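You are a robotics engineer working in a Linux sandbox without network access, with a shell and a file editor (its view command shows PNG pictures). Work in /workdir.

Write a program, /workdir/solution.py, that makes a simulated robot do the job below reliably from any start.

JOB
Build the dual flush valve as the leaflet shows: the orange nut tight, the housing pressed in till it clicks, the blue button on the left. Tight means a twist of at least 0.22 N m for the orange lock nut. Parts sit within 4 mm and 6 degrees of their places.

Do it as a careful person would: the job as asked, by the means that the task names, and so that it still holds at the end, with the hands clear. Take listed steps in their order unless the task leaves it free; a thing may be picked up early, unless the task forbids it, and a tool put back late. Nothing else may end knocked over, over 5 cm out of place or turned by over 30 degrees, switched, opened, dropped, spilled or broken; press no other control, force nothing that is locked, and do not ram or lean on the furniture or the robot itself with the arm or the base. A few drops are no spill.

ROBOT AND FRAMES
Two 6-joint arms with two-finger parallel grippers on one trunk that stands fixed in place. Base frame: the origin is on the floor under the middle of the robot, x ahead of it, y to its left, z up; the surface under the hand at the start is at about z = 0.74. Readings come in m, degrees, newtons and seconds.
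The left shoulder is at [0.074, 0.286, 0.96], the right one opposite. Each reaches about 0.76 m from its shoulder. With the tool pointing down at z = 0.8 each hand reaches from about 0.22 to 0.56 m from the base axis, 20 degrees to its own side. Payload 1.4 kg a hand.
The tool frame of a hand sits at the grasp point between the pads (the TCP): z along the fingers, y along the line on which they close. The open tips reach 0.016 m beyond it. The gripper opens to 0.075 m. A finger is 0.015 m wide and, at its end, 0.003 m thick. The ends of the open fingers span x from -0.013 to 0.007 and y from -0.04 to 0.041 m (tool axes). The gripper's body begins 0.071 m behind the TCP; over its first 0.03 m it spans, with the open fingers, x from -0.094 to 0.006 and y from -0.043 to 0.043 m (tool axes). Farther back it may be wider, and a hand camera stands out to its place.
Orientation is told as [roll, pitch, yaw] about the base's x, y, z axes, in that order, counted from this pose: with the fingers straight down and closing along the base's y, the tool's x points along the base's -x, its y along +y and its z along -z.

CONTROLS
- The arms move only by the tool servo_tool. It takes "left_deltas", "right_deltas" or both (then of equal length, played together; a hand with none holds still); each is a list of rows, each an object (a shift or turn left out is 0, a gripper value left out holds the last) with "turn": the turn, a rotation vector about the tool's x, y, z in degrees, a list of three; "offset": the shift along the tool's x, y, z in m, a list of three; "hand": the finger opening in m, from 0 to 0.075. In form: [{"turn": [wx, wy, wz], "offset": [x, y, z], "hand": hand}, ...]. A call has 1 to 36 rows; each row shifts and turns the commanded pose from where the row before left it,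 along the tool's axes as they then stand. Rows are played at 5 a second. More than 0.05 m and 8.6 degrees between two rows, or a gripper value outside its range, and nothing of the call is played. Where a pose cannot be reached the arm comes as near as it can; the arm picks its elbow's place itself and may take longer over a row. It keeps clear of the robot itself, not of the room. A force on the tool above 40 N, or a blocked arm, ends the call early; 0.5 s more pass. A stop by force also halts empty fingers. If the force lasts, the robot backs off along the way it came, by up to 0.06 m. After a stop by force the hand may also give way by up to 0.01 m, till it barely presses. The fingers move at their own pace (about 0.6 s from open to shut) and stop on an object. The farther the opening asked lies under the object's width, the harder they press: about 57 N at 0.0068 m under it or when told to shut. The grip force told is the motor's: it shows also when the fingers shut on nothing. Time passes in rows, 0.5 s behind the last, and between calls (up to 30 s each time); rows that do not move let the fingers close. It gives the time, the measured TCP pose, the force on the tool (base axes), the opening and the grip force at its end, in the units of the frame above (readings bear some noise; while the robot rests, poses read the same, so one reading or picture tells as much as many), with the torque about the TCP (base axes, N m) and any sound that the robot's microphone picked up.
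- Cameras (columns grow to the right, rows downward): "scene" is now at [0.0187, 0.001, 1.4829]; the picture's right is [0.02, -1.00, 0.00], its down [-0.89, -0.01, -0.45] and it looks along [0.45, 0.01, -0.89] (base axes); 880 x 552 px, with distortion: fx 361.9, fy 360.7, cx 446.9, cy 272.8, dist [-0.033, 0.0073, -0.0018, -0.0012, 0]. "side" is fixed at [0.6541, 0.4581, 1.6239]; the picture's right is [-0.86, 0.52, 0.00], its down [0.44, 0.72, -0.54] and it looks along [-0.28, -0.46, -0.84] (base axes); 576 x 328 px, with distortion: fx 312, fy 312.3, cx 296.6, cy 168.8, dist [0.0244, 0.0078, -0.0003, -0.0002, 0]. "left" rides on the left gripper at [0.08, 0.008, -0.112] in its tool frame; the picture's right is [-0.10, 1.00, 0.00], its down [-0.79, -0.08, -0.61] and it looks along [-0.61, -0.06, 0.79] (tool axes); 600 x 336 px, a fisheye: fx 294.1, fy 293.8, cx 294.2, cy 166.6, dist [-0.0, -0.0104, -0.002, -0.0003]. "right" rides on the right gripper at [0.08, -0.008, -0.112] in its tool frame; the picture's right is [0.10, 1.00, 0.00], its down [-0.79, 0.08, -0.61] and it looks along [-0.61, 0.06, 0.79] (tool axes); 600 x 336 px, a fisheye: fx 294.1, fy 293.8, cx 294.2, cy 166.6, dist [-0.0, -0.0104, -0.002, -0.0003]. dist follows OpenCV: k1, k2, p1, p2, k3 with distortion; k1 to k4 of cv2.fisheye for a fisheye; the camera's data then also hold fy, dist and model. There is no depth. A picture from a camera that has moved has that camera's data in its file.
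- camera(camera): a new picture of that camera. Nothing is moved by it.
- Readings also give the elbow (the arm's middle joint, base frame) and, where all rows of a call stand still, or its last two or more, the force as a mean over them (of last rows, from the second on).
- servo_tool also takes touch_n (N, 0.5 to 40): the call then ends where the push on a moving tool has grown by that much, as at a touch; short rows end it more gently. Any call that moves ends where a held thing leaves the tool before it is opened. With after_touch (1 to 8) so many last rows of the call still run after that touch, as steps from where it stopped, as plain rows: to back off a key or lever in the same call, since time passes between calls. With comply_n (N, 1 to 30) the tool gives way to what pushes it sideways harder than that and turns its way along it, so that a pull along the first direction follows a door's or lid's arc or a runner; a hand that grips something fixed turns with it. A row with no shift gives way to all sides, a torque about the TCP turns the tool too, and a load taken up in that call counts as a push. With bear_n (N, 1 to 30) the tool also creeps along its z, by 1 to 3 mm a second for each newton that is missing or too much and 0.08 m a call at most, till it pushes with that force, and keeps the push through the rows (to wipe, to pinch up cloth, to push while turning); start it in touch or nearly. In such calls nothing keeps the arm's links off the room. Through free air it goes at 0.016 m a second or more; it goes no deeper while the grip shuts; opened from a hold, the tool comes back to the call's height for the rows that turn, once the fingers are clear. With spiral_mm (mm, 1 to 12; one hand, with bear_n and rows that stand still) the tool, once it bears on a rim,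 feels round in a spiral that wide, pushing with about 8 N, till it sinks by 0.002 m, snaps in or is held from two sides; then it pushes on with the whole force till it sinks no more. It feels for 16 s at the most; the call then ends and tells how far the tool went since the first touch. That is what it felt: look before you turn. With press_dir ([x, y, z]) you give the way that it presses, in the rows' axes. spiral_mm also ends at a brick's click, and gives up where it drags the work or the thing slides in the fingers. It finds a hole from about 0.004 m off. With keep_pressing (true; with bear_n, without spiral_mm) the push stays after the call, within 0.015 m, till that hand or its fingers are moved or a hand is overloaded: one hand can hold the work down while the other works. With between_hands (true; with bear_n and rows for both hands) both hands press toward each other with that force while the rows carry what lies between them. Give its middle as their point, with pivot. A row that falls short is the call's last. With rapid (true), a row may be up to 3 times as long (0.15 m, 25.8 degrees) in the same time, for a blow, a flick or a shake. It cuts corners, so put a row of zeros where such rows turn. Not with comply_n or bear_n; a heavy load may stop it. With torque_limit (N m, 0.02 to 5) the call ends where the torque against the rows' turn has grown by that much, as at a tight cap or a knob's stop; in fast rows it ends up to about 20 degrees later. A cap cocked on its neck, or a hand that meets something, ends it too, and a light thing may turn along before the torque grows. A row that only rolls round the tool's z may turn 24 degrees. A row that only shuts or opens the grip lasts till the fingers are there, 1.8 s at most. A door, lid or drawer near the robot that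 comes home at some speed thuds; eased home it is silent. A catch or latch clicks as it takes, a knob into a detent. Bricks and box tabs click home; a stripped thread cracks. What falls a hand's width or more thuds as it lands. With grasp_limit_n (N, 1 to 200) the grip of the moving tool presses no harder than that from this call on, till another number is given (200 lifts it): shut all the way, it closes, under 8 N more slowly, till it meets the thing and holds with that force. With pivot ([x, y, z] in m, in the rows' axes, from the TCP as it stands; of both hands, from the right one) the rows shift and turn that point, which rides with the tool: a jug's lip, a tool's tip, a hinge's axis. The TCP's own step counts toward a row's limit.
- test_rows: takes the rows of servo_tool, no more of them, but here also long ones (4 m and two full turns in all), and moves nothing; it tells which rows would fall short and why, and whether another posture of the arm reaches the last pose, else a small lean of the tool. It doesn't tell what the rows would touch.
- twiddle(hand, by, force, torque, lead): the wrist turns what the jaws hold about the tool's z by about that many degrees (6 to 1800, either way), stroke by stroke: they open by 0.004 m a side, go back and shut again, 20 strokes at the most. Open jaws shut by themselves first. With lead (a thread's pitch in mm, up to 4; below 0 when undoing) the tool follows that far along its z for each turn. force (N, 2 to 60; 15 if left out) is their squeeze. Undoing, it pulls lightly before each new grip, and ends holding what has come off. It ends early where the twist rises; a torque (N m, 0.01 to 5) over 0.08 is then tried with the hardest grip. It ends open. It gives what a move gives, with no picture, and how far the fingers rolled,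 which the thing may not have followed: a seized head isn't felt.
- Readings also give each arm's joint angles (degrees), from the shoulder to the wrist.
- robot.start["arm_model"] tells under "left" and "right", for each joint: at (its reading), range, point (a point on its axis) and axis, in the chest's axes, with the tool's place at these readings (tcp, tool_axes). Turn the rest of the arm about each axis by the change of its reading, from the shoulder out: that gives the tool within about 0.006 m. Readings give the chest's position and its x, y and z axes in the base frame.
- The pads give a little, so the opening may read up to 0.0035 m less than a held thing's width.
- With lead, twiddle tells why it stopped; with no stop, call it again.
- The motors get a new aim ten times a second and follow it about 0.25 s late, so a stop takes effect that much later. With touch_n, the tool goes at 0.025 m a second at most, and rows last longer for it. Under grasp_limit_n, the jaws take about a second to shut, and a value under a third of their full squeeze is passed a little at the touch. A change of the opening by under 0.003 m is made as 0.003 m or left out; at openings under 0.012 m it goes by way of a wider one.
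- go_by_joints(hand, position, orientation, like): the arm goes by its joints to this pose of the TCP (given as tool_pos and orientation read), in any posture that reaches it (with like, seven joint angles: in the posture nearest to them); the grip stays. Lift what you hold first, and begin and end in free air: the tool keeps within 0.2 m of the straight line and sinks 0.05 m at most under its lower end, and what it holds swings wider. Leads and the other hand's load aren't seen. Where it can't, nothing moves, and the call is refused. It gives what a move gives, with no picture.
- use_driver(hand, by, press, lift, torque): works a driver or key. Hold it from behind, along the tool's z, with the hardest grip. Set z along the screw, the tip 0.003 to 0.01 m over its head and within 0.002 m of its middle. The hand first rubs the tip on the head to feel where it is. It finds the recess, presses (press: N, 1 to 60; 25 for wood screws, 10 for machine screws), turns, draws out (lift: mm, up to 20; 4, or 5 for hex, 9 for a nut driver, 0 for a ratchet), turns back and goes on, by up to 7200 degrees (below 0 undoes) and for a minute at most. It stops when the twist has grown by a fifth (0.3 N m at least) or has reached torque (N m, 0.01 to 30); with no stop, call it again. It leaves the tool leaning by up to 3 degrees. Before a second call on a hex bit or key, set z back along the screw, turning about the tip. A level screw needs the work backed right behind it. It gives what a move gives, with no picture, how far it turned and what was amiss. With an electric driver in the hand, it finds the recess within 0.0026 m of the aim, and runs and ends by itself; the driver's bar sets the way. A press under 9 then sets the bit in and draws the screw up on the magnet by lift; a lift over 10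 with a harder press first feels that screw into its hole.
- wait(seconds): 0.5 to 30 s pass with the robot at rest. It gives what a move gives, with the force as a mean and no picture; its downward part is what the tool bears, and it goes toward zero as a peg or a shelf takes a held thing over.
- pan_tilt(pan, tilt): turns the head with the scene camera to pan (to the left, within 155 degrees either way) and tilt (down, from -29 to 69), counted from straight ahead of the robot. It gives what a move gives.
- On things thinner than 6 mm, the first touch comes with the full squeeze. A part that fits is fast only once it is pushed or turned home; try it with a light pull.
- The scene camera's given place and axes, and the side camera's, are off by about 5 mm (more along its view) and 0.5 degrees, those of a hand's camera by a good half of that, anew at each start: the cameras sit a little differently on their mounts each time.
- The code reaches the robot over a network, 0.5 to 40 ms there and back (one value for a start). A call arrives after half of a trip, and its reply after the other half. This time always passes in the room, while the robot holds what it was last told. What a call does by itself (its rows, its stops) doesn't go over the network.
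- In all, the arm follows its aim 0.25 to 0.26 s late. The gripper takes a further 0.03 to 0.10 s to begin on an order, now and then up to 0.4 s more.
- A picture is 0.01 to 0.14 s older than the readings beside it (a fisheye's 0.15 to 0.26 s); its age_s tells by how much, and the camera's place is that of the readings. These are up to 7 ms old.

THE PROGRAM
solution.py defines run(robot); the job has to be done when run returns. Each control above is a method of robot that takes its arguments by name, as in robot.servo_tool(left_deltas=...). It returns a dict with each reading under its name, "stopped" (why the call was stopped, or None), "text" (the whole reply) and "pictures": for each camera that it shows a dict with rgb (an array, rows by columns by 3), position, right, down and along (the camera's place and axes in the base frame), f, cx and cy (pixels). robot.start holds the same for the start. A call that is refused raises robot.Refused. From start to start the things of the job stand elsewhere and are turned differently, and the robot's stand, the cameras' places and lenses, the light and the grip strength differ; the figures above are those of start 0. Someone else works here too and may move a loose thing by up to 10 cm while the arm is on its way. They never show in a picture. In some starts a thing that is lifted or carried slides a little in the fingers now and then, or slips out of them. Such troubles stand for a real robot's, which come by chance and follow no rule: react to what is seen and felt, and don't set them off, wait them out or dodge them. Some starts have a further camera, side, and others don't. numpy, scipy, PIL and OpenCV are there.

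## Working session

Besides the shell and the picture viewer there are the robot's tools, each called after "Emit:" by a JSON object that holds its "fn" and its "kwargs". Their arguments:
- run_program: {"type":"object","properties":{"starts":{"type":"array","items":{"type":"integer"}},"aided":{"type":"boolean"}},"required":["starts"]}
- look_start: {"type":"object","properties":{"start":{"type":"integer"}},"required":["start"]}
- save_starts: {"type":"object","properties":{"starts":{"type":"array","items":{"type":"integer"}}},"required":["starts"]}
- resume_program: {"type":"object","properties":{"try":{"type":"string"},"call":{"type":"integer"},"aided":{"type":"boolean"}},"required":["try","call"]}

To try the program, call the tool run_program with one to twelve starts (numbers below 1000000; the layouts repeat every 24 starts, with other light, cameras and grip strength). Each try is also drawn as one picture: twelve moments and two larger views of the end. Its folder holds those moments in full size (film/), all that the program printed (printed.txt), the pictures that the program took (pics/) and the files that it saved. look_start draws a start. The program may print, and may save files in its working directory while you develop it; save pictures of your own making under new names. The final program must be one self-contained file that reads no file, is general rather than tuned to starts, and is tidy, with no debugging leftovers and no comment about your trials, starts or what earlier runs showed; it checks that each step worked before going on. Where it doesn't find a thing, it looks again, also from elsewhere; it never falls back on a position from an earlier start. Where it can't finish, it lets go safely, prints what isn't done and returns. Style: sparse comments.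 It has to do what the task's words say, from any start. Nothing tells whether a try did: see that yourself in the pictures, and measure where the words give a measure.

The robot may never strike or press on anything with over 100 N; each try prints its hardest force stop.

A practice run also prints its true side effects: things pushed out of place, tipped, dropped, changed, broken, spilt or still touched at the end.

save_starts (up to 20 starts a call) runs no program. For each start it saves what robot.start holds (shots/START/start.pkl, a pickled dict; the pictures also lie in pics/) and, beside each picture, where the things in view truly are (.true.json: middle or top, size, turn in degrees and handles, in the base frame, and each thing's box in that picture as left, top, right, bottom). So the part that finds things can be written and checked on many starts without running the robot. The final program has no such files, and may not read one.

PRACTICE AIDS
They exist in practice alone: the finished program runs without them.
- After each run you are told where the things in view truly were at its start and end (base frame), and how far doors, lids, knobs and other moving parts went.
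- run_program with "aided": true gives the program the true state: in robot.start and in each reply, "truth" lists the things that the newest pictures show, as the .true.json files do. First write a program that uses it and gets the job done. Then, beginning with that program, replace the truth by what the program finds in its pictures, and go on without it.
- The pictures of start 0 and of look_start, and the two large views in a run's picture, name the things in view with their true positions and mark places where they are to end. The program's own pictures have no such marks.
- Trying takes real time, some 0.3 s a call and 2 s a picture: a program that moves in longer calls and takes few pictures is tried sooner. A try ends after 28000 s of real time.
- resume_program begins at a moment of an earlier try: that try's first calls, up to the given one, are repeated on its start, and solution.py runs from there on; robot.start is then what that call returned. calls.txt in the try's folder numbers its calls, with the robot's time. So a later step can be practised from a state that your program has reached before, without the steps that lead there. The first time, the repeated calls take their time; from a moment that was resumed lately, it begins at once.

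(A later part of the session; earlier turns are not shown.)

```bash
cd /workdir && cat src/g_plan.py src/h_eyes.py
```

```text
# ---------------------------------------------------------------- free space

ROOM = Shape().box(1500, 1500, 600, TABLE_Z / MM).box(300, 600, 600, 870, (-145, 0)).tube(40, 800, 1500, 0, (0, 0))
SHOULDERS = Shape().tube(70, 860, 1010, 0, (60, 300)).tube(70, 860, 1010, 0, (60, -300))
LEAFLET = Shape().box(4, 330, 0, 330)
UNSEEN = Shape().box(220, 500, 0, 140)
RAISE = np.array([0, -1.0, 0, 1.0, 0, 0])
TRAVEL_GAP = 22 * MM


class Space:
    """The obstacles that one arm has to mind, as they stand now."""

    def __init__(self, scene, arm, other=True, moved=None):
        self.arm = arm
        places = {part: part.pose for part in scene.parts if part.parent and part.parent not in scene.arms}
        places.update(moved or {})
        self.solids = [(thing.shape, thing.pose) for thing in (scene.board, scene.outlet)]
        self.solids += [(part.shape, place) for part, place in places.items() if place is not None]
        self.solids += [(ROOM, np.eye(4)), (LEAFLET, scene.board.pose @ pose((0.145, 0, -0.009), rot((0, 32 * DEG, 0))))]
        if any(part.parent is None for part in scene.parts):
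            self.solids.append((UNSEEN, scene.board.pose))
        self.solids = [(shape, inv(place), apply(place, shape.middle)) for shape, place in self.solids]
        self.rival = self.outline(arm.other, arm.other.q, arm.other.width) if other else None

    @staticmethod
    def outline(arm, q, width):
        balls = arm.balls(q, width)
        if arm.held:
            skin = apply(arm.true(q) @ arm.held.local, arm.held.shape.skin)
            balls = np.vstack([np.c_[skin, np.zeros(len(skin))], balls])
        return balls

    def clearance(self, q, width, loaded=True, enough=30 * MM):
        balls = self.outline(self.arm, q, width) if loaded else self.arm.balls(q, width)
        points, radii = balls[:, :3], balls[:, 3]
        least = min(enough, (SHOULDERS.distance(points[:-LINKS]) - radii[:-LINKS]).min())
        for shape, back, middle in self.solids:
            near = np.linalg.norm(points - middle, axis=1) - radii < shape.radius + least
            if near.any():
                least = min(least, (shape.distance(apply(back, points[near])) - radii[near]).min())
        if self.rival is not None:
            apart = cdist(points[::-2], self.rival[::-2, :3]) - radii[::-2, None] - self.rival[::-2, 3]
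            least = min(least, apart.min() - 25 * MM)
        return least

    def route(self, goal):
        """A path of readings to goal that rises as far as it takes to keep clear, or None."""
        arm = self.arm
        ends = [(arm.true(q)[:3, 3], self.clearance(q, arm.width)) for q in (arm.q, goal)]
        rises = np.radians([0, 5, 10, 16, 24, 34])
        for a, b in sorted(product(rises, rises), key=sum):
            corners = np.clip([arm.q, arm.q + a * RAISE, goal + b * RAISE, goal], *(LIMITS.T + [[2 * DEG], [-2 * DEG]]))
            path = np.vstack([between(p, q) for p, q in zip(corners, corners[1:])])
            for q in path[np.argsort(np.arange(len(path)) % 5, kind="stable")]:
                here = arm.true(q)[:3, 3]
                need = min(TRAVEL_GAP, *(free + 0.15 * np.linalg.norm(here - end) - 3 * MM for end, free in ends))
                if self.clearance(q, arm.width) < need:
                    break
            else:
                return path
        return None


def between(a, b):
    """Readings from a to b, one for each row, that start and end gently."""
    size = np.max(np.abs(b - a) / np.radians([4, 3.5, 4, 6, 7, 10]))
    share = np.linspace(0, 1, int(1.4 * size + 2.5) if size > 0.02 else 1)[1:, None]
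    return a + (b - a) * (0.4 * share + 0.3 * (1 - np.cos(np.pi * share)))


def awkward(q):
    """How far a posture is from a comfortable one."""
    slack = np.minimum(q - LIMITS[:, 0], LIMITS[:, 1] - q) / np.radians([20, 20, 35, 14, 35, 25])
    return 3 * np.sum(np.maximum(1 - slack, 0) ** 2) + 0.25 * (q[4] - np.pi / 2) ** 2 + 0.15 * q[5] ** 2


def viewpoint(space, target, distances, slopes, cost, ray=20 * DEG):
    """Readings that put target in the camera's clear view; cost(eye, azimuth) ranks them."""
    arm, options = space.arm, []
    for distance, slope, azimuth in product(distances, np.radians(slopes), np.radians(np.arange(-150, 151, 15))):
        eye = target - distance * (heading(azimuth) * np.sin(slope) - UP * np.cos(slope))
        turn = attitude(azimuth, slope - ray)
        q = arm.solve(pose(eye - turn @ arm.mount[:3, 3], turn), 6 * DEG)
        if q is not None:
            options.append((awkward(q) + cost(eye, azimuth), q))
    for _, q in sorted(options, key=lambda option: option[0]):
        if space.clearance(q, OPEN) > TRAVEL_GAP:
            yield q


# ---------------------------------------------------------------- grasps

CONTACT = pose(np.array([-1, 0, 10]) * MM)
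TAKE_GAP, GIVE_GAP = 14 * MM, 6 * MM
TILTS = np.radians([-30, -15, 0, 10, 20, 30, 40, 50, 60, 75])


def fits(space, tool, width, opening, lift):
    """A cost for holding something of this width with the tool there, or None if there is no room."""
    arm = space.arm
    q, above = arm.solve(tool), arm.solve(raised(tool, 10 * MM))
    if q is None or above is None or arm.solve(raised(tool, lift)) is None:
        return None
    if min(space.clearance(q, w, False) for w in (width, opening)) < 0.5 * MM:
        return None
    room = space.clearance(above, opening, False, 10 * MM)
    return None if room < 2.5 * MM else 3 * (1 - room / (10 * MM)) ** 2


def ranked(arm, tools):
    """Cost and pose of the tool poses that the arm reaches, the most comfortable first."""
    postures = [(arm.solve(tool), tool) for tool in tools]
    return sorted(((awkward(q), tool) for q, tool in postures if q is not None), key=lambda option: option[0])


def best_fit(space, options, *sizes):
    best = (np.inf, None)
    for cost, tool in options:
        if cost < best[0]:
            extra = fits(space, tool, *sizes)
            if extra is not None and cost + extra < best[0]:
                best = (cost + extra, tool)
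    return best


def spins(part, place):
    return [place @ upright((0, 0, 0), 2 * np.pi * k / part.symmetry) for k in range(part.symmetry)]


def plan_grasp(scene, part, goals, lift):
    """Cost, arm, tool pose and width of the best grasp with which the part can also be set down at a goal."""
    plans = []
    for arm in scene.arms:
        space = Space(scene, arm, False, {part: None})
        for (height, width, azimuths), tilt in product(part.grips, TILTS):
            holds = [pose(UP * height * MM, attitude(a * DEG, tilt)) @ inv(CONTACT) for a in azimuths]
            for group in [holds] if part.symmetry in (ROUND, 4) else [[hold] for hold in holds]:
                takes = ranked(arm, [part.pose @ hold for hold in group])
                gives = takes and ranked(arm, [spin @ group[0] for goal in goals for spin in spins(part, goal)])
                if gives:
                    base = 0.5 * (tilt - 15 * DEG) ** 2
                    plans.append((base + takes[0][0] + gives[0][0], base, space, takes, gives, width * MM))
    best = (np.inf, None, None, None)
    for least, base, space, takes, gives, width in sorted(plans, key=lambda plan: plan[0]):
        if least < best[0]:
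            take, tool = best_fit(space, takes, width, min(width + TAKE_GAP, OPEN), 60 * MM)
            cost = base + take + (best_fit(space, gives, width, width + GIVE_GAP, lift)[0] if take < best[0] else 0)
            if cost < best[0]:
                best = (cost, space.arm, tool, width)
    return best
# ---------------------------------------------------------------- looking around

# Where each arm looks, from the outlet and toward its own side, and from which azimuth.
SURVEY = (((0, 0), -45), ((-0.14, 0.22), 0), ((-0.02, 0.25), 15), ((0.1, 0.22), 0), ((-0.1, 0.36), 0), ((-0.02, 0.12), -75))
STANDING = [(0, 0, 0)]
FALLEN = [(0, 90, 0), (0, 180, 0), (90, 0, 0)]
SURE = 0.3


class Eyes:
    """Moves the arms through free space and keeps the scene up to date."""

    def __init__(self, robot):
        self.scene = Scene(robot)
        self.arms, self.parts = self.scene.arms, self.scene.parts
        self.lost = set(self.arms)

    def go(self, arm, q):
        path = Space(self.scene, arm).route(q)
        if path is None:
            self.park(arm.other)
            path = Space(self.scene, arm).route(q)
        if path is None:
            raise Trouble("no free way for the %s arm" % arm.hand)
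        arm.follow(path)

    def park(self, arm):
        home = arm.solve(pose((0.30, 0.36 * SIDE[arm.hand], 1.02), attitude(0, 45 * DEG)))
        path = Space(self.scene, arm).route(home) if np.abs(home - arm.q).max() > 5 * DEG else None
        if path is not None:
            arm.follow(path)

    def calibrate(self):
        for arm in self.arms + self.arms:
            self.park(arm)
        for arm in self.arms:
            shots = []
            for opening in (0.04, OPEN):
                arm.set_fingers(opening)
                shots.append(self.scene.shoot(arm))
            self.scene.fit_mount(arm, shots)

    def look(self, arms, free=None):
        """Takes in new pictures; gives them and those of the free parts that are not where they were thought to be."""
        scene, free = self.scene, free or {}
        pictures = [scene.shoot(arm) for arm in arms]
        for picture in pictures:
            if picture.arm in self.lost and scene.sight(picture):
                self.lost.remove(picture.arm)
        pictures = [picture for picture in pictures if picture.arm not in self.lost]
        if not pictures:
            return [], list(free)
        fit = scene.fit(pictures, free)
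        missing = [part for part in free if fit.backing(part) < 0.2 or fit.count(part) < 20]
        if missing:
            fit = scene.fit(pictures, {part: free[part] for part in free if part not in missing})
        scene.accept(fit)
        return [prepare(picture) for picture in pictures], missing

    def view(self, arm, target, azimuth, distances=(0.36, 0.4)):
        def cost(eye, way):
            return 4 * (way - azimuth) ** 2 + 3 * np.linalg.norm(eye - target) + 4 * abs(np.linalg.norm((eye - target)[:2]) - 0.2)

        arm.opening = OPEN
        space = Space(self.scene, arm)
        for q in islice(viewpoint(space, target, distances, (15, 25, 35, 45), cost), 6):
            path = space.route(q)
            if path is not None:
                arm.follow(path)
                return self.look([arm])[0]
        return []

    def survey(self):
        pictures = []
        for arm in self.arms:
            side = SIDE[arm.hand]
            self.park(arm.other)
            for (x, y), azimuth in SURVEY:
                pictures += self.view(arm, apply(self.scene.board.pose, (x, y * side, 0)), azimuth * side * DEG)
        self.park(self.arms[1])
        if self.lost:
            raise Trouble("the outlet was not found")
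        return pictures

    def known(self):
        """Shapes and places, in the board's frame, of the things that stand somewhere."""
        back = inv(self.scene.board.pose)
        things = [self.scene.board, self.scene.outlet] + [p for p in self.parts if p.parent and p.parent not in self.arms]
        return [(thing.shape, back @ thing.pose) for thing in things]

    def identify(self, pictures):
        """Looks for each part whose place is not known."""
        for part in sorted(self.parts, key=lambda part: (part.tint in ("pale", "grey"), -part.height)):
            if part.parent:
                continue
            known, found = self.known(), (0.0, None)
            for at in HOLDERS if "leg" in part.name else ():
                place = pose(np.r_[at, 0] * MM)
                if found[0] < SURE and not overlaps(part.shape, place, known):
                    found = refine(part, place, views_of(pictures, apply(place, part.shape.middle)), known)
            for rests in (STANDING, FALLEN[:2 if part.symmetry == ROUND else 3]):
                if found[0] < SURE:
                    found = max(found, search(part, pictures, known, rests), key=lambda result: result[0])
            if found[0] > 0.15:
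                part.parent, part.local = self.scene.board, level(part.shape, found[1])

    def locate(self, part):
        for _ in range(3):
            if not part.parent:
                self.identify(self.survey())
        if not part.parent:
            raise Trouble("the %s was not found" % part.name)


def level(shape, place):
    """The place made exactly upright and put on the ground, if it nearly is so."""
    if lean_of(place) > 5.5 * DEG:
        return place
    return upright((*place[:2, 3], ground(apply(place, shape.middle))), yaw_of(place))


def lying_spread(part):
    level = lean_of(part.local) < 0.1 * DEG
    sizes = (4, 4, 0.5, 0, 0, 4) if level else (4, 4, 2, 3, 3, 3)
    return spread(upright(apply(part.pose, part.shape.middle)), sizes, part.pose[:3, 3])


def held_spread(part):
    return spread(part.parent.pose @ CONTACT, (2, 0.5, 2, 1.5, 4, 1.5), part.pose[:3, 3])


def seated_spread(part):
    return spread(part.pose, (0.5, 0.5, 0.5, 0.7, 0.7, 1), part.pose[:3, 3])
```

```bash
cd /workdir && cat src/i_job.py src/f_find.py
```

```text
# ---------------------------------------------------------------- the job

HOVER = 40 * MM
HERE = np.eye(4)
NUT_WIDTH = 57.4 * MM


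class Job(Eyes):
    def pick(self, part, arm, tool, width):
        hold = inv(part.pose) @ tool
        self.park(arm.other)
        arm.opening = min(width + TAKE_GAP, OPEN)
        top = apply(part.pose, part.shape.skin)[:, 2].max() - (tool @ CONTACT)[2, 3]
        lift = next(h for h in np.array([110, 85, 60]) * MM if arm.solve(raised(tool, h)) is not None)
        self.go(arm, arm.solve(raised(tool, lift)))
        weights = within(1.2, 1.0, 2.5, 8 if part.symmetry == ROUND else 2.5)
        for height in (min(top + 18 * MM, 50 * MM), 0, None):
            if self.look([arm], {part: lying_spread(part)})[1]:
                arm.glide(raised(tool, lift), HERE)
                part.parent = None
                raise Trouble("the %s is not where it was" % part.name)
            tool = steady(part, hold, tool)
            if height is not None:
                arm.glide(raised(tool, height + (0 if height else 1.5 * MM)), HERE)
        arm.settle(tool @ CONTACT, CONTACT, weights)
        arm.set_fingers(0, 8, grasp_limit_n=part.squeeze)
        if not 0.6 * width < arm.width < width + 3 * MM:
            arm.set_fingers(width + TAKE_GAP)
            arm.glide(raised(tool, lift), HERE)
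            raise Trouble("the fingers missed the %s" % part.name)
        arm.held, part.parent, part.local = part, arm, inv(arm.pose) @ part.pose
        part.local[1, 3] -= (part.local @ pose((hold @ CONTACT)[:3, 3]))[1, 3]
        arm.glide(raised(tool, lift), HERE)
        self.watch(part, [arm])

    def watch(self, part, arms):
        """Looks at a held part and its guides."""
        arm = part.parent
        free = {part: held_spread(part)}
        if len(arms) > 1:
            free.update({guide: seated_spread(guide) for guide in part.guides})
        if arm.width < 5 * MM or part in self.look(arms, free)[1]:
            arm.held = part.parent = None
            raise Trouble("the %s is not in the fingers" % part.name)

    def observe(self, arm, part, tools, mouth):
        """Brings the other hand's camera to where it sees the part meet its guides."""
        scene, observer = self.scene, arm.other
        rim = part.shape.skin[part.shape.skin[:, 2] < 12 * MM]
        points = apply(mouth, np.vstack([rim, rim - 14 * MM * UP]))
        tool = mouth @ inv(part.local)
        screens = [(gripper_solid(round(arm.width / MM)), inv(tool))]
        screens += [(p.shape, inv(p.pose)) for p in self.parts if p.parent and p is not part and p not in part.guides]
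        own = unit((mouth[:3, 3] - (tool @ arm.mount)[:3, 3])[:2])

        def cost(eye, azimuth):
            hidden = np.any([s.hides(apply(t, eye), apply(t, points), MM) for s, t in screens], axis=0).mean()
            ray = mouth[:3, 3] - eye
            return 3 * hidden + 3 * (heading(azimuth)[:2] @ own) ** 2 + 8 * np.linalg.norm(ray) + 2 * (unit(ray)[2] + 0.5) ** 2

        observer.opening = OPEN
        around, space = Space(scene, observer), Space(scene, observer)
        around.rival = np.vstack([Space.outline(arm, arm.solve(t, 0), OPEN) for t in tools])
        for q in islice(viewpoint(around, mouth[:3, 3], (0.21, 0.25, 0.3), (45, 55, 65, 75), cost), 8):
            path = space.route(q)
            if path is not None:
                return observer.follow(path)
        raise Trouble("the other hand cannot watch")

    def present(self, part):
        """Carries the held part over its guides, and gives the turn of it that suits the arm."""
        arm, mouth = part.parent, self.scene.mouth(part)
        depth = part.entry - part.seat[2, 3] - part.drop
        options = ranked(arm, [spin @ inv(part.local) for spin in spins(part, raised(mouth, -depth))])
        tool = best_fit(Space(self.scene, arm, False), options, arm.width, arm.width + GIVE_GAP + 2 * MM, depth + HOVER)[1]
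        if tool is None:
            raise Trouble("the %s cannot be set in as it is held" % part.name)
        spin = inv(raised(mouth, -depth)) @ tool @ part.local
        over = raised(tool, depth + HOVER)
        self.park(arm.other)
        self.go(arm, arm.solve(over))
        self.observe(arm, part, [tool, raised(tool, depth), over], mouth @ spin)
        return spin

    def align(self, part, spin, gate):
        """Brings the part just over its guides, on the line along which the shoulder alone will lower it."""
        arm = part.parent
        weights = within(part.play, 2.0, 3.0 if part.height < 35 * MM and part.symmetry == ROUND else 1.8, 20 if part.symmetry == ROUND else 0.6)
        for looks in range(9):
            self.watch(part, self.arms)
            down = arm.jacobian(part.local[:3, 3])[:3, 1]
            weights[:2, 2] = -down[:2] / down[2] * weights[0, 0]
            goal = pose(down / down[2] * 5 * MM) @ self.scene.course(part, gate) @ spin
            above = part.pose[2, 3] - goal[2, 3]
            if arm.miss(goal, part.local, weights) < 1 + 0.1 * looks:
                break
            if above > 6 * MM:
                arm.glide(raised(goal, 1 * MM if above < 25 * MM else 14 * MM), part.local)
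            if above < 25 * MM:
                arm.settle(goal, part.local, 1.25 * weights)

    def plunge(self, part, gate):
        """Lowers the part into the mouth of its guides by the shoulder alone, so that no other joint jerks."""
        arm = part.parent
        for _ in range(2):
            sink = (part.level - gate + 5 * MM) / -arm.jacobian(part.local[:3, 3])[2, 1]
            if sink > 0.25 * DEG:
                aims = np.tile(arm.aim, (4, 1))
                aims[:, 1] = max(arm.aim[1], arm.q[1] + arm.lags[1, 1]) + np.linspace(0, sink, 4)
                arm.command(aims)

    def drive(self, part, spin, floor, hardest):
        """Slides the part down its guides to this height, pushing harder while it sticks."""
        arm, push, step = part.parent, 0, 10 * MM
        while part.level > floor + 0.5 * MM and push <= hardest:
            before = part.level
            step = min(step, before - floor + 1.5 * MM)
            arm.glide(self.scene.course(part, before - step) @ spin, part.local, 4 * MM, push, rest=2)
            push, step = (push, 10 * MM) if before - part.level > 0.35 * step else (push + 3, 4 * MM)
        arm.relax()

    def thread(self, part, spin, gate, floor):
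        """Takes the part through a gate and on toward floor."""
        for _ in range(5):
            self.align(part, spin, gate)
            self.plunge(part, gate)
            self.drive(part, spin, floor, part.push)
            self.watch(part, self.arms)
            if part.level < max(gate - 2.5 * MM, floor + 1.5 * MM):
                return
            part.parent.glide(self.scene.course(part, gate + 8 * MM) @ spin, part.local)
        raise Trouble("the %s does not go in" % part.name)

    def insert(self, part):
        spin = self.present(part)
        for gate, floor in zip(part.gates, np.r_[part.gates[1:] + 7 * MM, part.seat[2, 3] + part.drop]):
            self.thread(part, spin, gate, floor)

    def release(self, part):
        arm, tool = part.parent, part.parent.pose
        seated = upright((*part.pose[:2, 3], part.pose[2, 3]), yaw_of(part.pose))
        arm.set_fingers(max(arm.width, part.grips[0][1] * MM) + GIVE_GAP + 2 * MM)
        arm.held = None
        part.attach(self.scene.outlet, seated)
        arm.glide(raised(tool, min(part.entry - part.seat[2, 3] + HOVER, 100 * MM)), HERE)
        self.look(self.arms, {part: spread(part.pose, (1, 1, 4, 2, 2, 2), part.pose[:3, 3])})

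    def sweep(self, nut):
        """Arm, tilt and the first and last azimuth of the longest stroke with which the nut can be turned."""
        plans, azimuths = [], np.radians(np.arange(150, -151, -10))
        for arm, tilt in product(self.arms, np.radians([40, 46, 52])):
            space, run = Space(self.scene, arm, False, {nut: None}), []
            for azimuth in azimuths:
                tool = nut_hold(nut, azimuth, tilt)
                q = arm.solve(tool, 8 * DEG)
                free = q is not None and awkward(q) < 1.2 and min(space.clearance(q, w, False) for w in (NUT_WIDTH, OPEN)) > 1.5 * MM
                run = (run + [(azimuth, awkward(q))])[-13:] if free else []
                if len(run) > 3:
                    plans.append((np.mean(run, axis=0)[1] - 0.2 * len(run), arm, tilt, run[0][0], azimuth))
        if not plans:
            raise Trouble("there is no room to turn the nut")
        return min(plans, key=lambda plan: plan[0])[1:]

    def swing(self, nut, arm, tilt, azimuth):
        """Takes the open fingers round to this azimuth and puts them on the nut."""
        if np.linalg.norm(arm.pose[:2, 3] - nut.pose[:2, 3]) < 25 * MM:
            arm.glide(raised(arm.pose, 8 * MM), HERE, rest=1)
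            arm.glide(raised(nut_hold(nut, azimuth, tilt), 8 * MM) @ CONTACT, CONTACT)
        else:
            self.park(arm.other)
            self.go(arm, arm.solve(raised(nut_hold(nut, azimuth, tilt), 100 * MM)))
            self.look([arm])
            arm.glide(raised(nut_hold(nut, azimuth, tilt), 8 * MM), HERE)
        self.look([arm], {nut: spread(nut.pose, (0.2, 0.2, 1.5, 0, 0, 0), nut.pose[:3, 3])})
        arm.glide(nut_hold(nut, azimuth, tilt), HERE)
        arm.settle(nut_hold(nut, azimuth, tilt) @ CONTACT, CONTACT, within(2, 1.2, 3, 8), 6)

    def stroke(self, nut, arm, angle, squeeze):
        """Turns the nut clockwise, with a grip that slips before the thread could strip; gives the twists met."""
        arm.set_fingers(0, 8, grasp_limit_n=squeeze)
        frame, twists = inv(arm.pose) @ nut.pose, []
        steps = int(np.ceil(angle / (25 * DEG)))
        for turn in np.linspace(0, angle, steps + 1)[1:]:
            arm.glide(nut.pose @ upright((0, 0, 0), -turn), frame, push=2, rest=2)
            twists.append(arm.torque[2])
        arm.relax()
        arm.set_fingers(OPEN)
        return twists

    def install(self, part):
        self.locate(part)
        goal = raised(self.scene.outlet.pose @ part.seat, part.drop)
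        _, arm, tool, width = plan_grasp(self.scene, part, [goal], part.entry - part.seat[2, 3] + HOVER)
        if arm is None:
            raise Trouble("no grasp")
        self.pick(part, arm, tool, width)
        self.insert(part)
        self.release(part)


def nut_hold(nut, azimuth, tilt):
    """The tool's pose on the nut's rim, with the fingertips above the sockets."""
    return pose((*nut.pose[:2, 3], BOARD_Z + max(nut.level + 16 * MM, 47 * MM)), attitude(azimuth, tilt)) @ inv(CONTACT)


def steady(part, hold, tool):
    """The tool's pose for this hold on the part, leaving out any turn of a round part about its axis."""
    if part.symmetry != ROUND:
        return part.pose @ hold
    return part.pose @ upright((0, 0, 0), yaw_of(inv(part.pose) @ tool @ inv(hold))) @ hold


def run(robot):
    job = Job(robot)
    job.calibrate()
    for part in job.parts:
        job.install(part)
# ---------------------------------------------------------------- finding loose parts

TILE = 40 * MM
TILES = [np.array([x, y, 0]) * TILE for x in np.arange(-6, 5) + 0.25 for y in np.arange(-13, 14)]
SPOTS = np.array([(x, y, 0) for x in np.arange(-4.5, 5) for y in np.arange(-4.5, 5)]) * TILE / 10
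BOARD_MIDDLE, BOARD_HALF = np.array([MAT_X, 0]) * MM, np.array([0.150, 0.390])


def ground(points):
    """The height of board or table under these points, in the board's frame."""
    return np.where((np.abs(points[..., :2] - BOARD_MIDDLE) < BOARD_HALF).all(-1), 0, TABLE_Z - BOARD_Z)


def resting(shape, turn, spots):
    """The spots raised so that the shape, turned so, stands on the ground there."""
    skin = shape.skin @ turn.T
    skin = skin[skin[:, 2] < skin[:, 2].min() + 10 * MM]
    return spots + UP * ((ground(spots[:, None] + skin) - skin[:, 2]).max(1) - spots[:, 2])[:, None]


def tints(picture):
    """Masks of the colours that parts have, judged against the mat."""
    mat = np.array([(x, y, 0) for x in np.arange(-0.14, 0.11, 0.02) for y in np.arange(-0.36, 0.37, 0.02)])
    pixels = picture.project(apply(inv(picture.camera), mat))
    seen = picture.colours(pixels)[picture.shows(pixels, picture.clear)]
    level = np.percentile(seen, 40, axis=0) + 1 if len(seen) > 20 else np.array([46.0, 42.0, 38.0])
    rgb = picture.rgb * (level.mean() / level) + 6
    r, g, b = np.moveaxis(rgb, 2, 0)
    grey = rgb.min(2) > 0.74 * rgb.max(2)
    return {"red": (r > 2.2 * g) & (r > 2.2 * b), "orange": (r > 1.4 * g) & (r > 2.3 * b) & (g > 1.3 * b),
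            "green": (g > 1.3 * r) & (g > 1.3 * b), "blue": (b > 1.5 * r) & (b > 1.25 * g),
            "grey": grey, "pale": grey & (g > 1.7 * level.mean())}


def edge_maps(picture):
    """For eight directions, how much more of an edge than usual runs near each pixel."""
    dx, dy = (cv2.Sobel(picture.rgb, cv2.CV_32F, *order) / 8 for order in ((1, 0), (0, 1)))
    floor, whole = 2.5 + 0.03 * picture.rgb.mean(2), np.sqrt((dx ** 2 + dy ** 2).sum(2))
    v, u = np.indices(whole.shape, np.float32)
    maps = []
    for c, s in zip(np.cos(np.arange(8) * np.pi / 8).tolist(), np.sin(np.arange(8) * np.pi / 8).tolist()):
        size = np.linalg.norm(c * dx + s * dy, axis=2)
        beside = np.maximum(*(cv2.remap(size, u + k * c, v + k * s, cv2.INTER_LINEAR) for k in (-1, 1)))
        edge = np.maximum(size - floor, 0) / (size + floor) * (size >= beside) * (size > 0.9 * whole)
        edge = cv2.GaussianBlur(cv2.dilate(np.sqrt(edge), np.ones((3, 3), np.uint8)), (0, 0), 0.8)
        maps.append((edge - 0.7 * cv2.blur(edge, (25, 25)) - 0.1) * picture.clear)
    return np.array(maps, np.float16)


def prepare(picture):
    """Marks what the picture shows beside its own gripper, and in which colours."""
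    v, u = np.mgrid[1:picture.free.shape[0]:3, 1:picture.free.shape[1]:3]
    far = apply(picture.mount, picture.rays(np.c_[u.ravel(), v.ravel()]))
    hidden = gripper_solid(round(picture.width / MM)).hides(picture.mount[:3, 3], far, 2 * MM).reshape(u.shape)
    picture.clear = picture.free * (1 - cv2.resize(hidden.astype(np.uint8), picture.free.shape[::-1]))
    picture.tints = {name: cv2.dilate(mask.astype(np.uint8), np.ones((2, 2), np.uint8)) * picture.clear
                     for name, mask in tints(picture).items()}
    return picture


@lru_cache(None)
def template(shape, direction):
    """Some of the shape's edge points, and as many a little farther along, as seen from that direction."""
    eye = shape.middle + 0.35 * unit(np.array(direction, float))
    rows = shape.outline(eye)
    rows = rows[~shape.hides(eye, rows[:, :3], -0.25 * MM)]
    rows = rows[np.linspace(0, len(rows) - 1, min(len(rows), 80)).astype(int)]
    return np.vstack([rows[:, :3], rows[:, :3] + 1e-4 * rows[:, 3:6], shape.core]), len(rows)


def pixel_index(picture, pixels):
    height, width = picture.free.shape
    return np.clip(pixels[..., 1] + 0.5, 0, height - 1).astype(int), np.clip(pixels[..., 0] + 0.5, 0, width - 1).astype(int)


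def tint_share(part, pictures, place):
    """The share of the part's material that has its colour, if it stands at this place."""
    hits = seen = 0
    for picture in pictures:
        index = pixel_index(picture, picture.project(apply(inv(picture.camera) @ place, part.shape.core)))
        hits, seen = hits + picture.tints[part.tint][index].sum(), seen + picture.clear[index].sum()
    return hits / (seen + 1)


def views_of(pictures, point, most=5):
    """The pictures that show this point from nearest."""
    views = []
    for picture in pictures:
        seen = apply(inv(picture.camera), point)
        if np.linalg.norm(seen) < 0.55 and picture.shows(picture.project(seen), picture.clear):
            views.append((np.linalg.norm(seen), len(views), picture))
    return [view[2] for view in sorted(views)[:most]]


def attitudes(part, tile, rests):
    """The ways in which the part may lie on this tile."""
    beyond = np.abs(tile[:2] - BOARD_MIDDLE) - BOARD_HALF
    edge = np.eye(3)[beyond.argmax()] * np.sign(tile[beyond.argmax()])
    leans = [0, 11, 22] if abs(beyond.max()) < 0.6 * TILE + 15 * MM else [0]
    for rest in map(rot, np.radians(rests)):
        if part.symmetry == ROUND and abs(rest[2, 2]) > 0.99:
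            yaws = [0]
        else:
            period = 2 * np.pi / (part.symmetry if abs(rest[2, 2]) > 0.99 else 1)
            yaws = np.linspace(0, period, int(period * part.shape.radius / (7 * MM)) + 1, endpoint=False)
        for yaw, lean in product(yaws, leans):
            yield rot(np.cross(UP, edge) * lean * DEG) @ rot(UP * yaw) @ rest


def scan(part, tile, turn, views):
    """The spot on a tile at which the part, turned so, matches best."""
    spots = resting(part.shape, turn, tile + SPOTS - turn @ part.shape.middle)
    base, score = pose(spots.mean(0), turn), 0
    for picture in views:
        seen = inv(picture.camera) @ base
        points, n = template(part.shape, tuple(np.rint(5 * unit(inv(seen)[:3, 3] - part.shape.middle))))
        pixels = picture.project(apply(seen, points))
        along = pixels[n:2 * n] - pixels[:n]
        bins = np.rint(np.arctan2(along[:, 0], -along[:, 1]) * 8 / np.pi).astype(int) % 8
        middles = picture.project(apply(inv(picture.camera), np.vstack([base[:3, 3], spots]) + turn @ part.shape.middle))
        shifts = (middles[1:] - middles[0])[:, None]
        score += picture.edges[(bins, *pixel_index(picture, pixels[:n] + shifts))].mean(1, dtype=float)
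        index = pixel_index(picture, pixels[2 * n:] + shifts)
        score += 0.3 * (picture.tints[part.tint][index] - 0.8 * picture.clear[index]).mean(1)
    return score.max() / (len(views) + 1), pose(spots[score.argmax()], turn)


def refine(part, place, views, known):
    """The pose near place that fits best, and how convincing it is."""
    def seen(i, at):
        return lambda x: inv(views[i].camera @ pose(x[6 + 3 * i:][:3])) @ at(x)

    def here(x):
        return nudge(place, x[:6])

    terms = [Term(picture, part.shape, seen(i, here), [(s, seen(i, lambda x, t=t: t), MM) for s, t in known],
                  picture.clear, thing=part) for i, picture in enumerate(views)]
    sizes = spread(place @ pose(part.shape.middle), (3, 3, 3, 5, 5, 5), place[:3, 3])
    fit = Fit(terms, block_diag(sizes, np.eye(3 * len(views)) * 0.8 * MM), 50)
    found = here(fit.x)
    afloat = abs(resting(part.shape, found[:3, :3], found[None, :3, 3])[0, 2] - found[2, 3])
    trust = fit.count(part) / (fit.count(part) + 40) / (1 + (afloat / (12 * MM)) ** 2)
    return fit.backing(part) * tint_share(part, views, found) * trust, found


def overlaps(shape, place, known):
    core = apply(place, shape.core)
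    return any((other.distance(apply(inv(at), core)) < 0).mean() > 0.15 for other, at in known)


def search(part, pictures, known, rests, tiles=TILES):
    """The part's most convincing place in the board's frame; known lists the shapes and places of other things."""
    for picture in pictures:
        if picture.edges is None:
            picture.edges = edge_maps(picture)
    guesses = []
    for tile in tiles:
        views = views_of(pictures, tile + 10 * MM * UP, 4)
        column = (tile + 1.5 * SPOTS)[:, None] + np.outer(np.linspace(-6, 22, 5) * MM, UP)
        votes = [p.tints[part.tint][pixel_index(p, p.project(apply(inv(p.camera), column)))] for p in views]
        if views and (np.mean(votes, axis=0) > 0.6).sum() > 5:
            guesses += [scan(part, tile, turn, views) for turn in attitudes(part, tile, rests)]
    tried, results = [], [(0.0, None)]
    for _, place in sorted(guesses, key=lambda guess: -guess[0])[:200]:
        ends = apply(place, part.shape.middle + np.outer([-1, 1], part.shape.middle * UP))
        if all(np.abs(ends - other).max() > 9 * MM for other in tried) and not overlaps(part.shape, place, known):
            tried.append(ends)
            results.append(refine(part, place, views_of(pictures, apply(place, part.shape.middle)), known))
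            if len(tried) == 6:
                break
    return max(results, key=lambda result: result[0])
```

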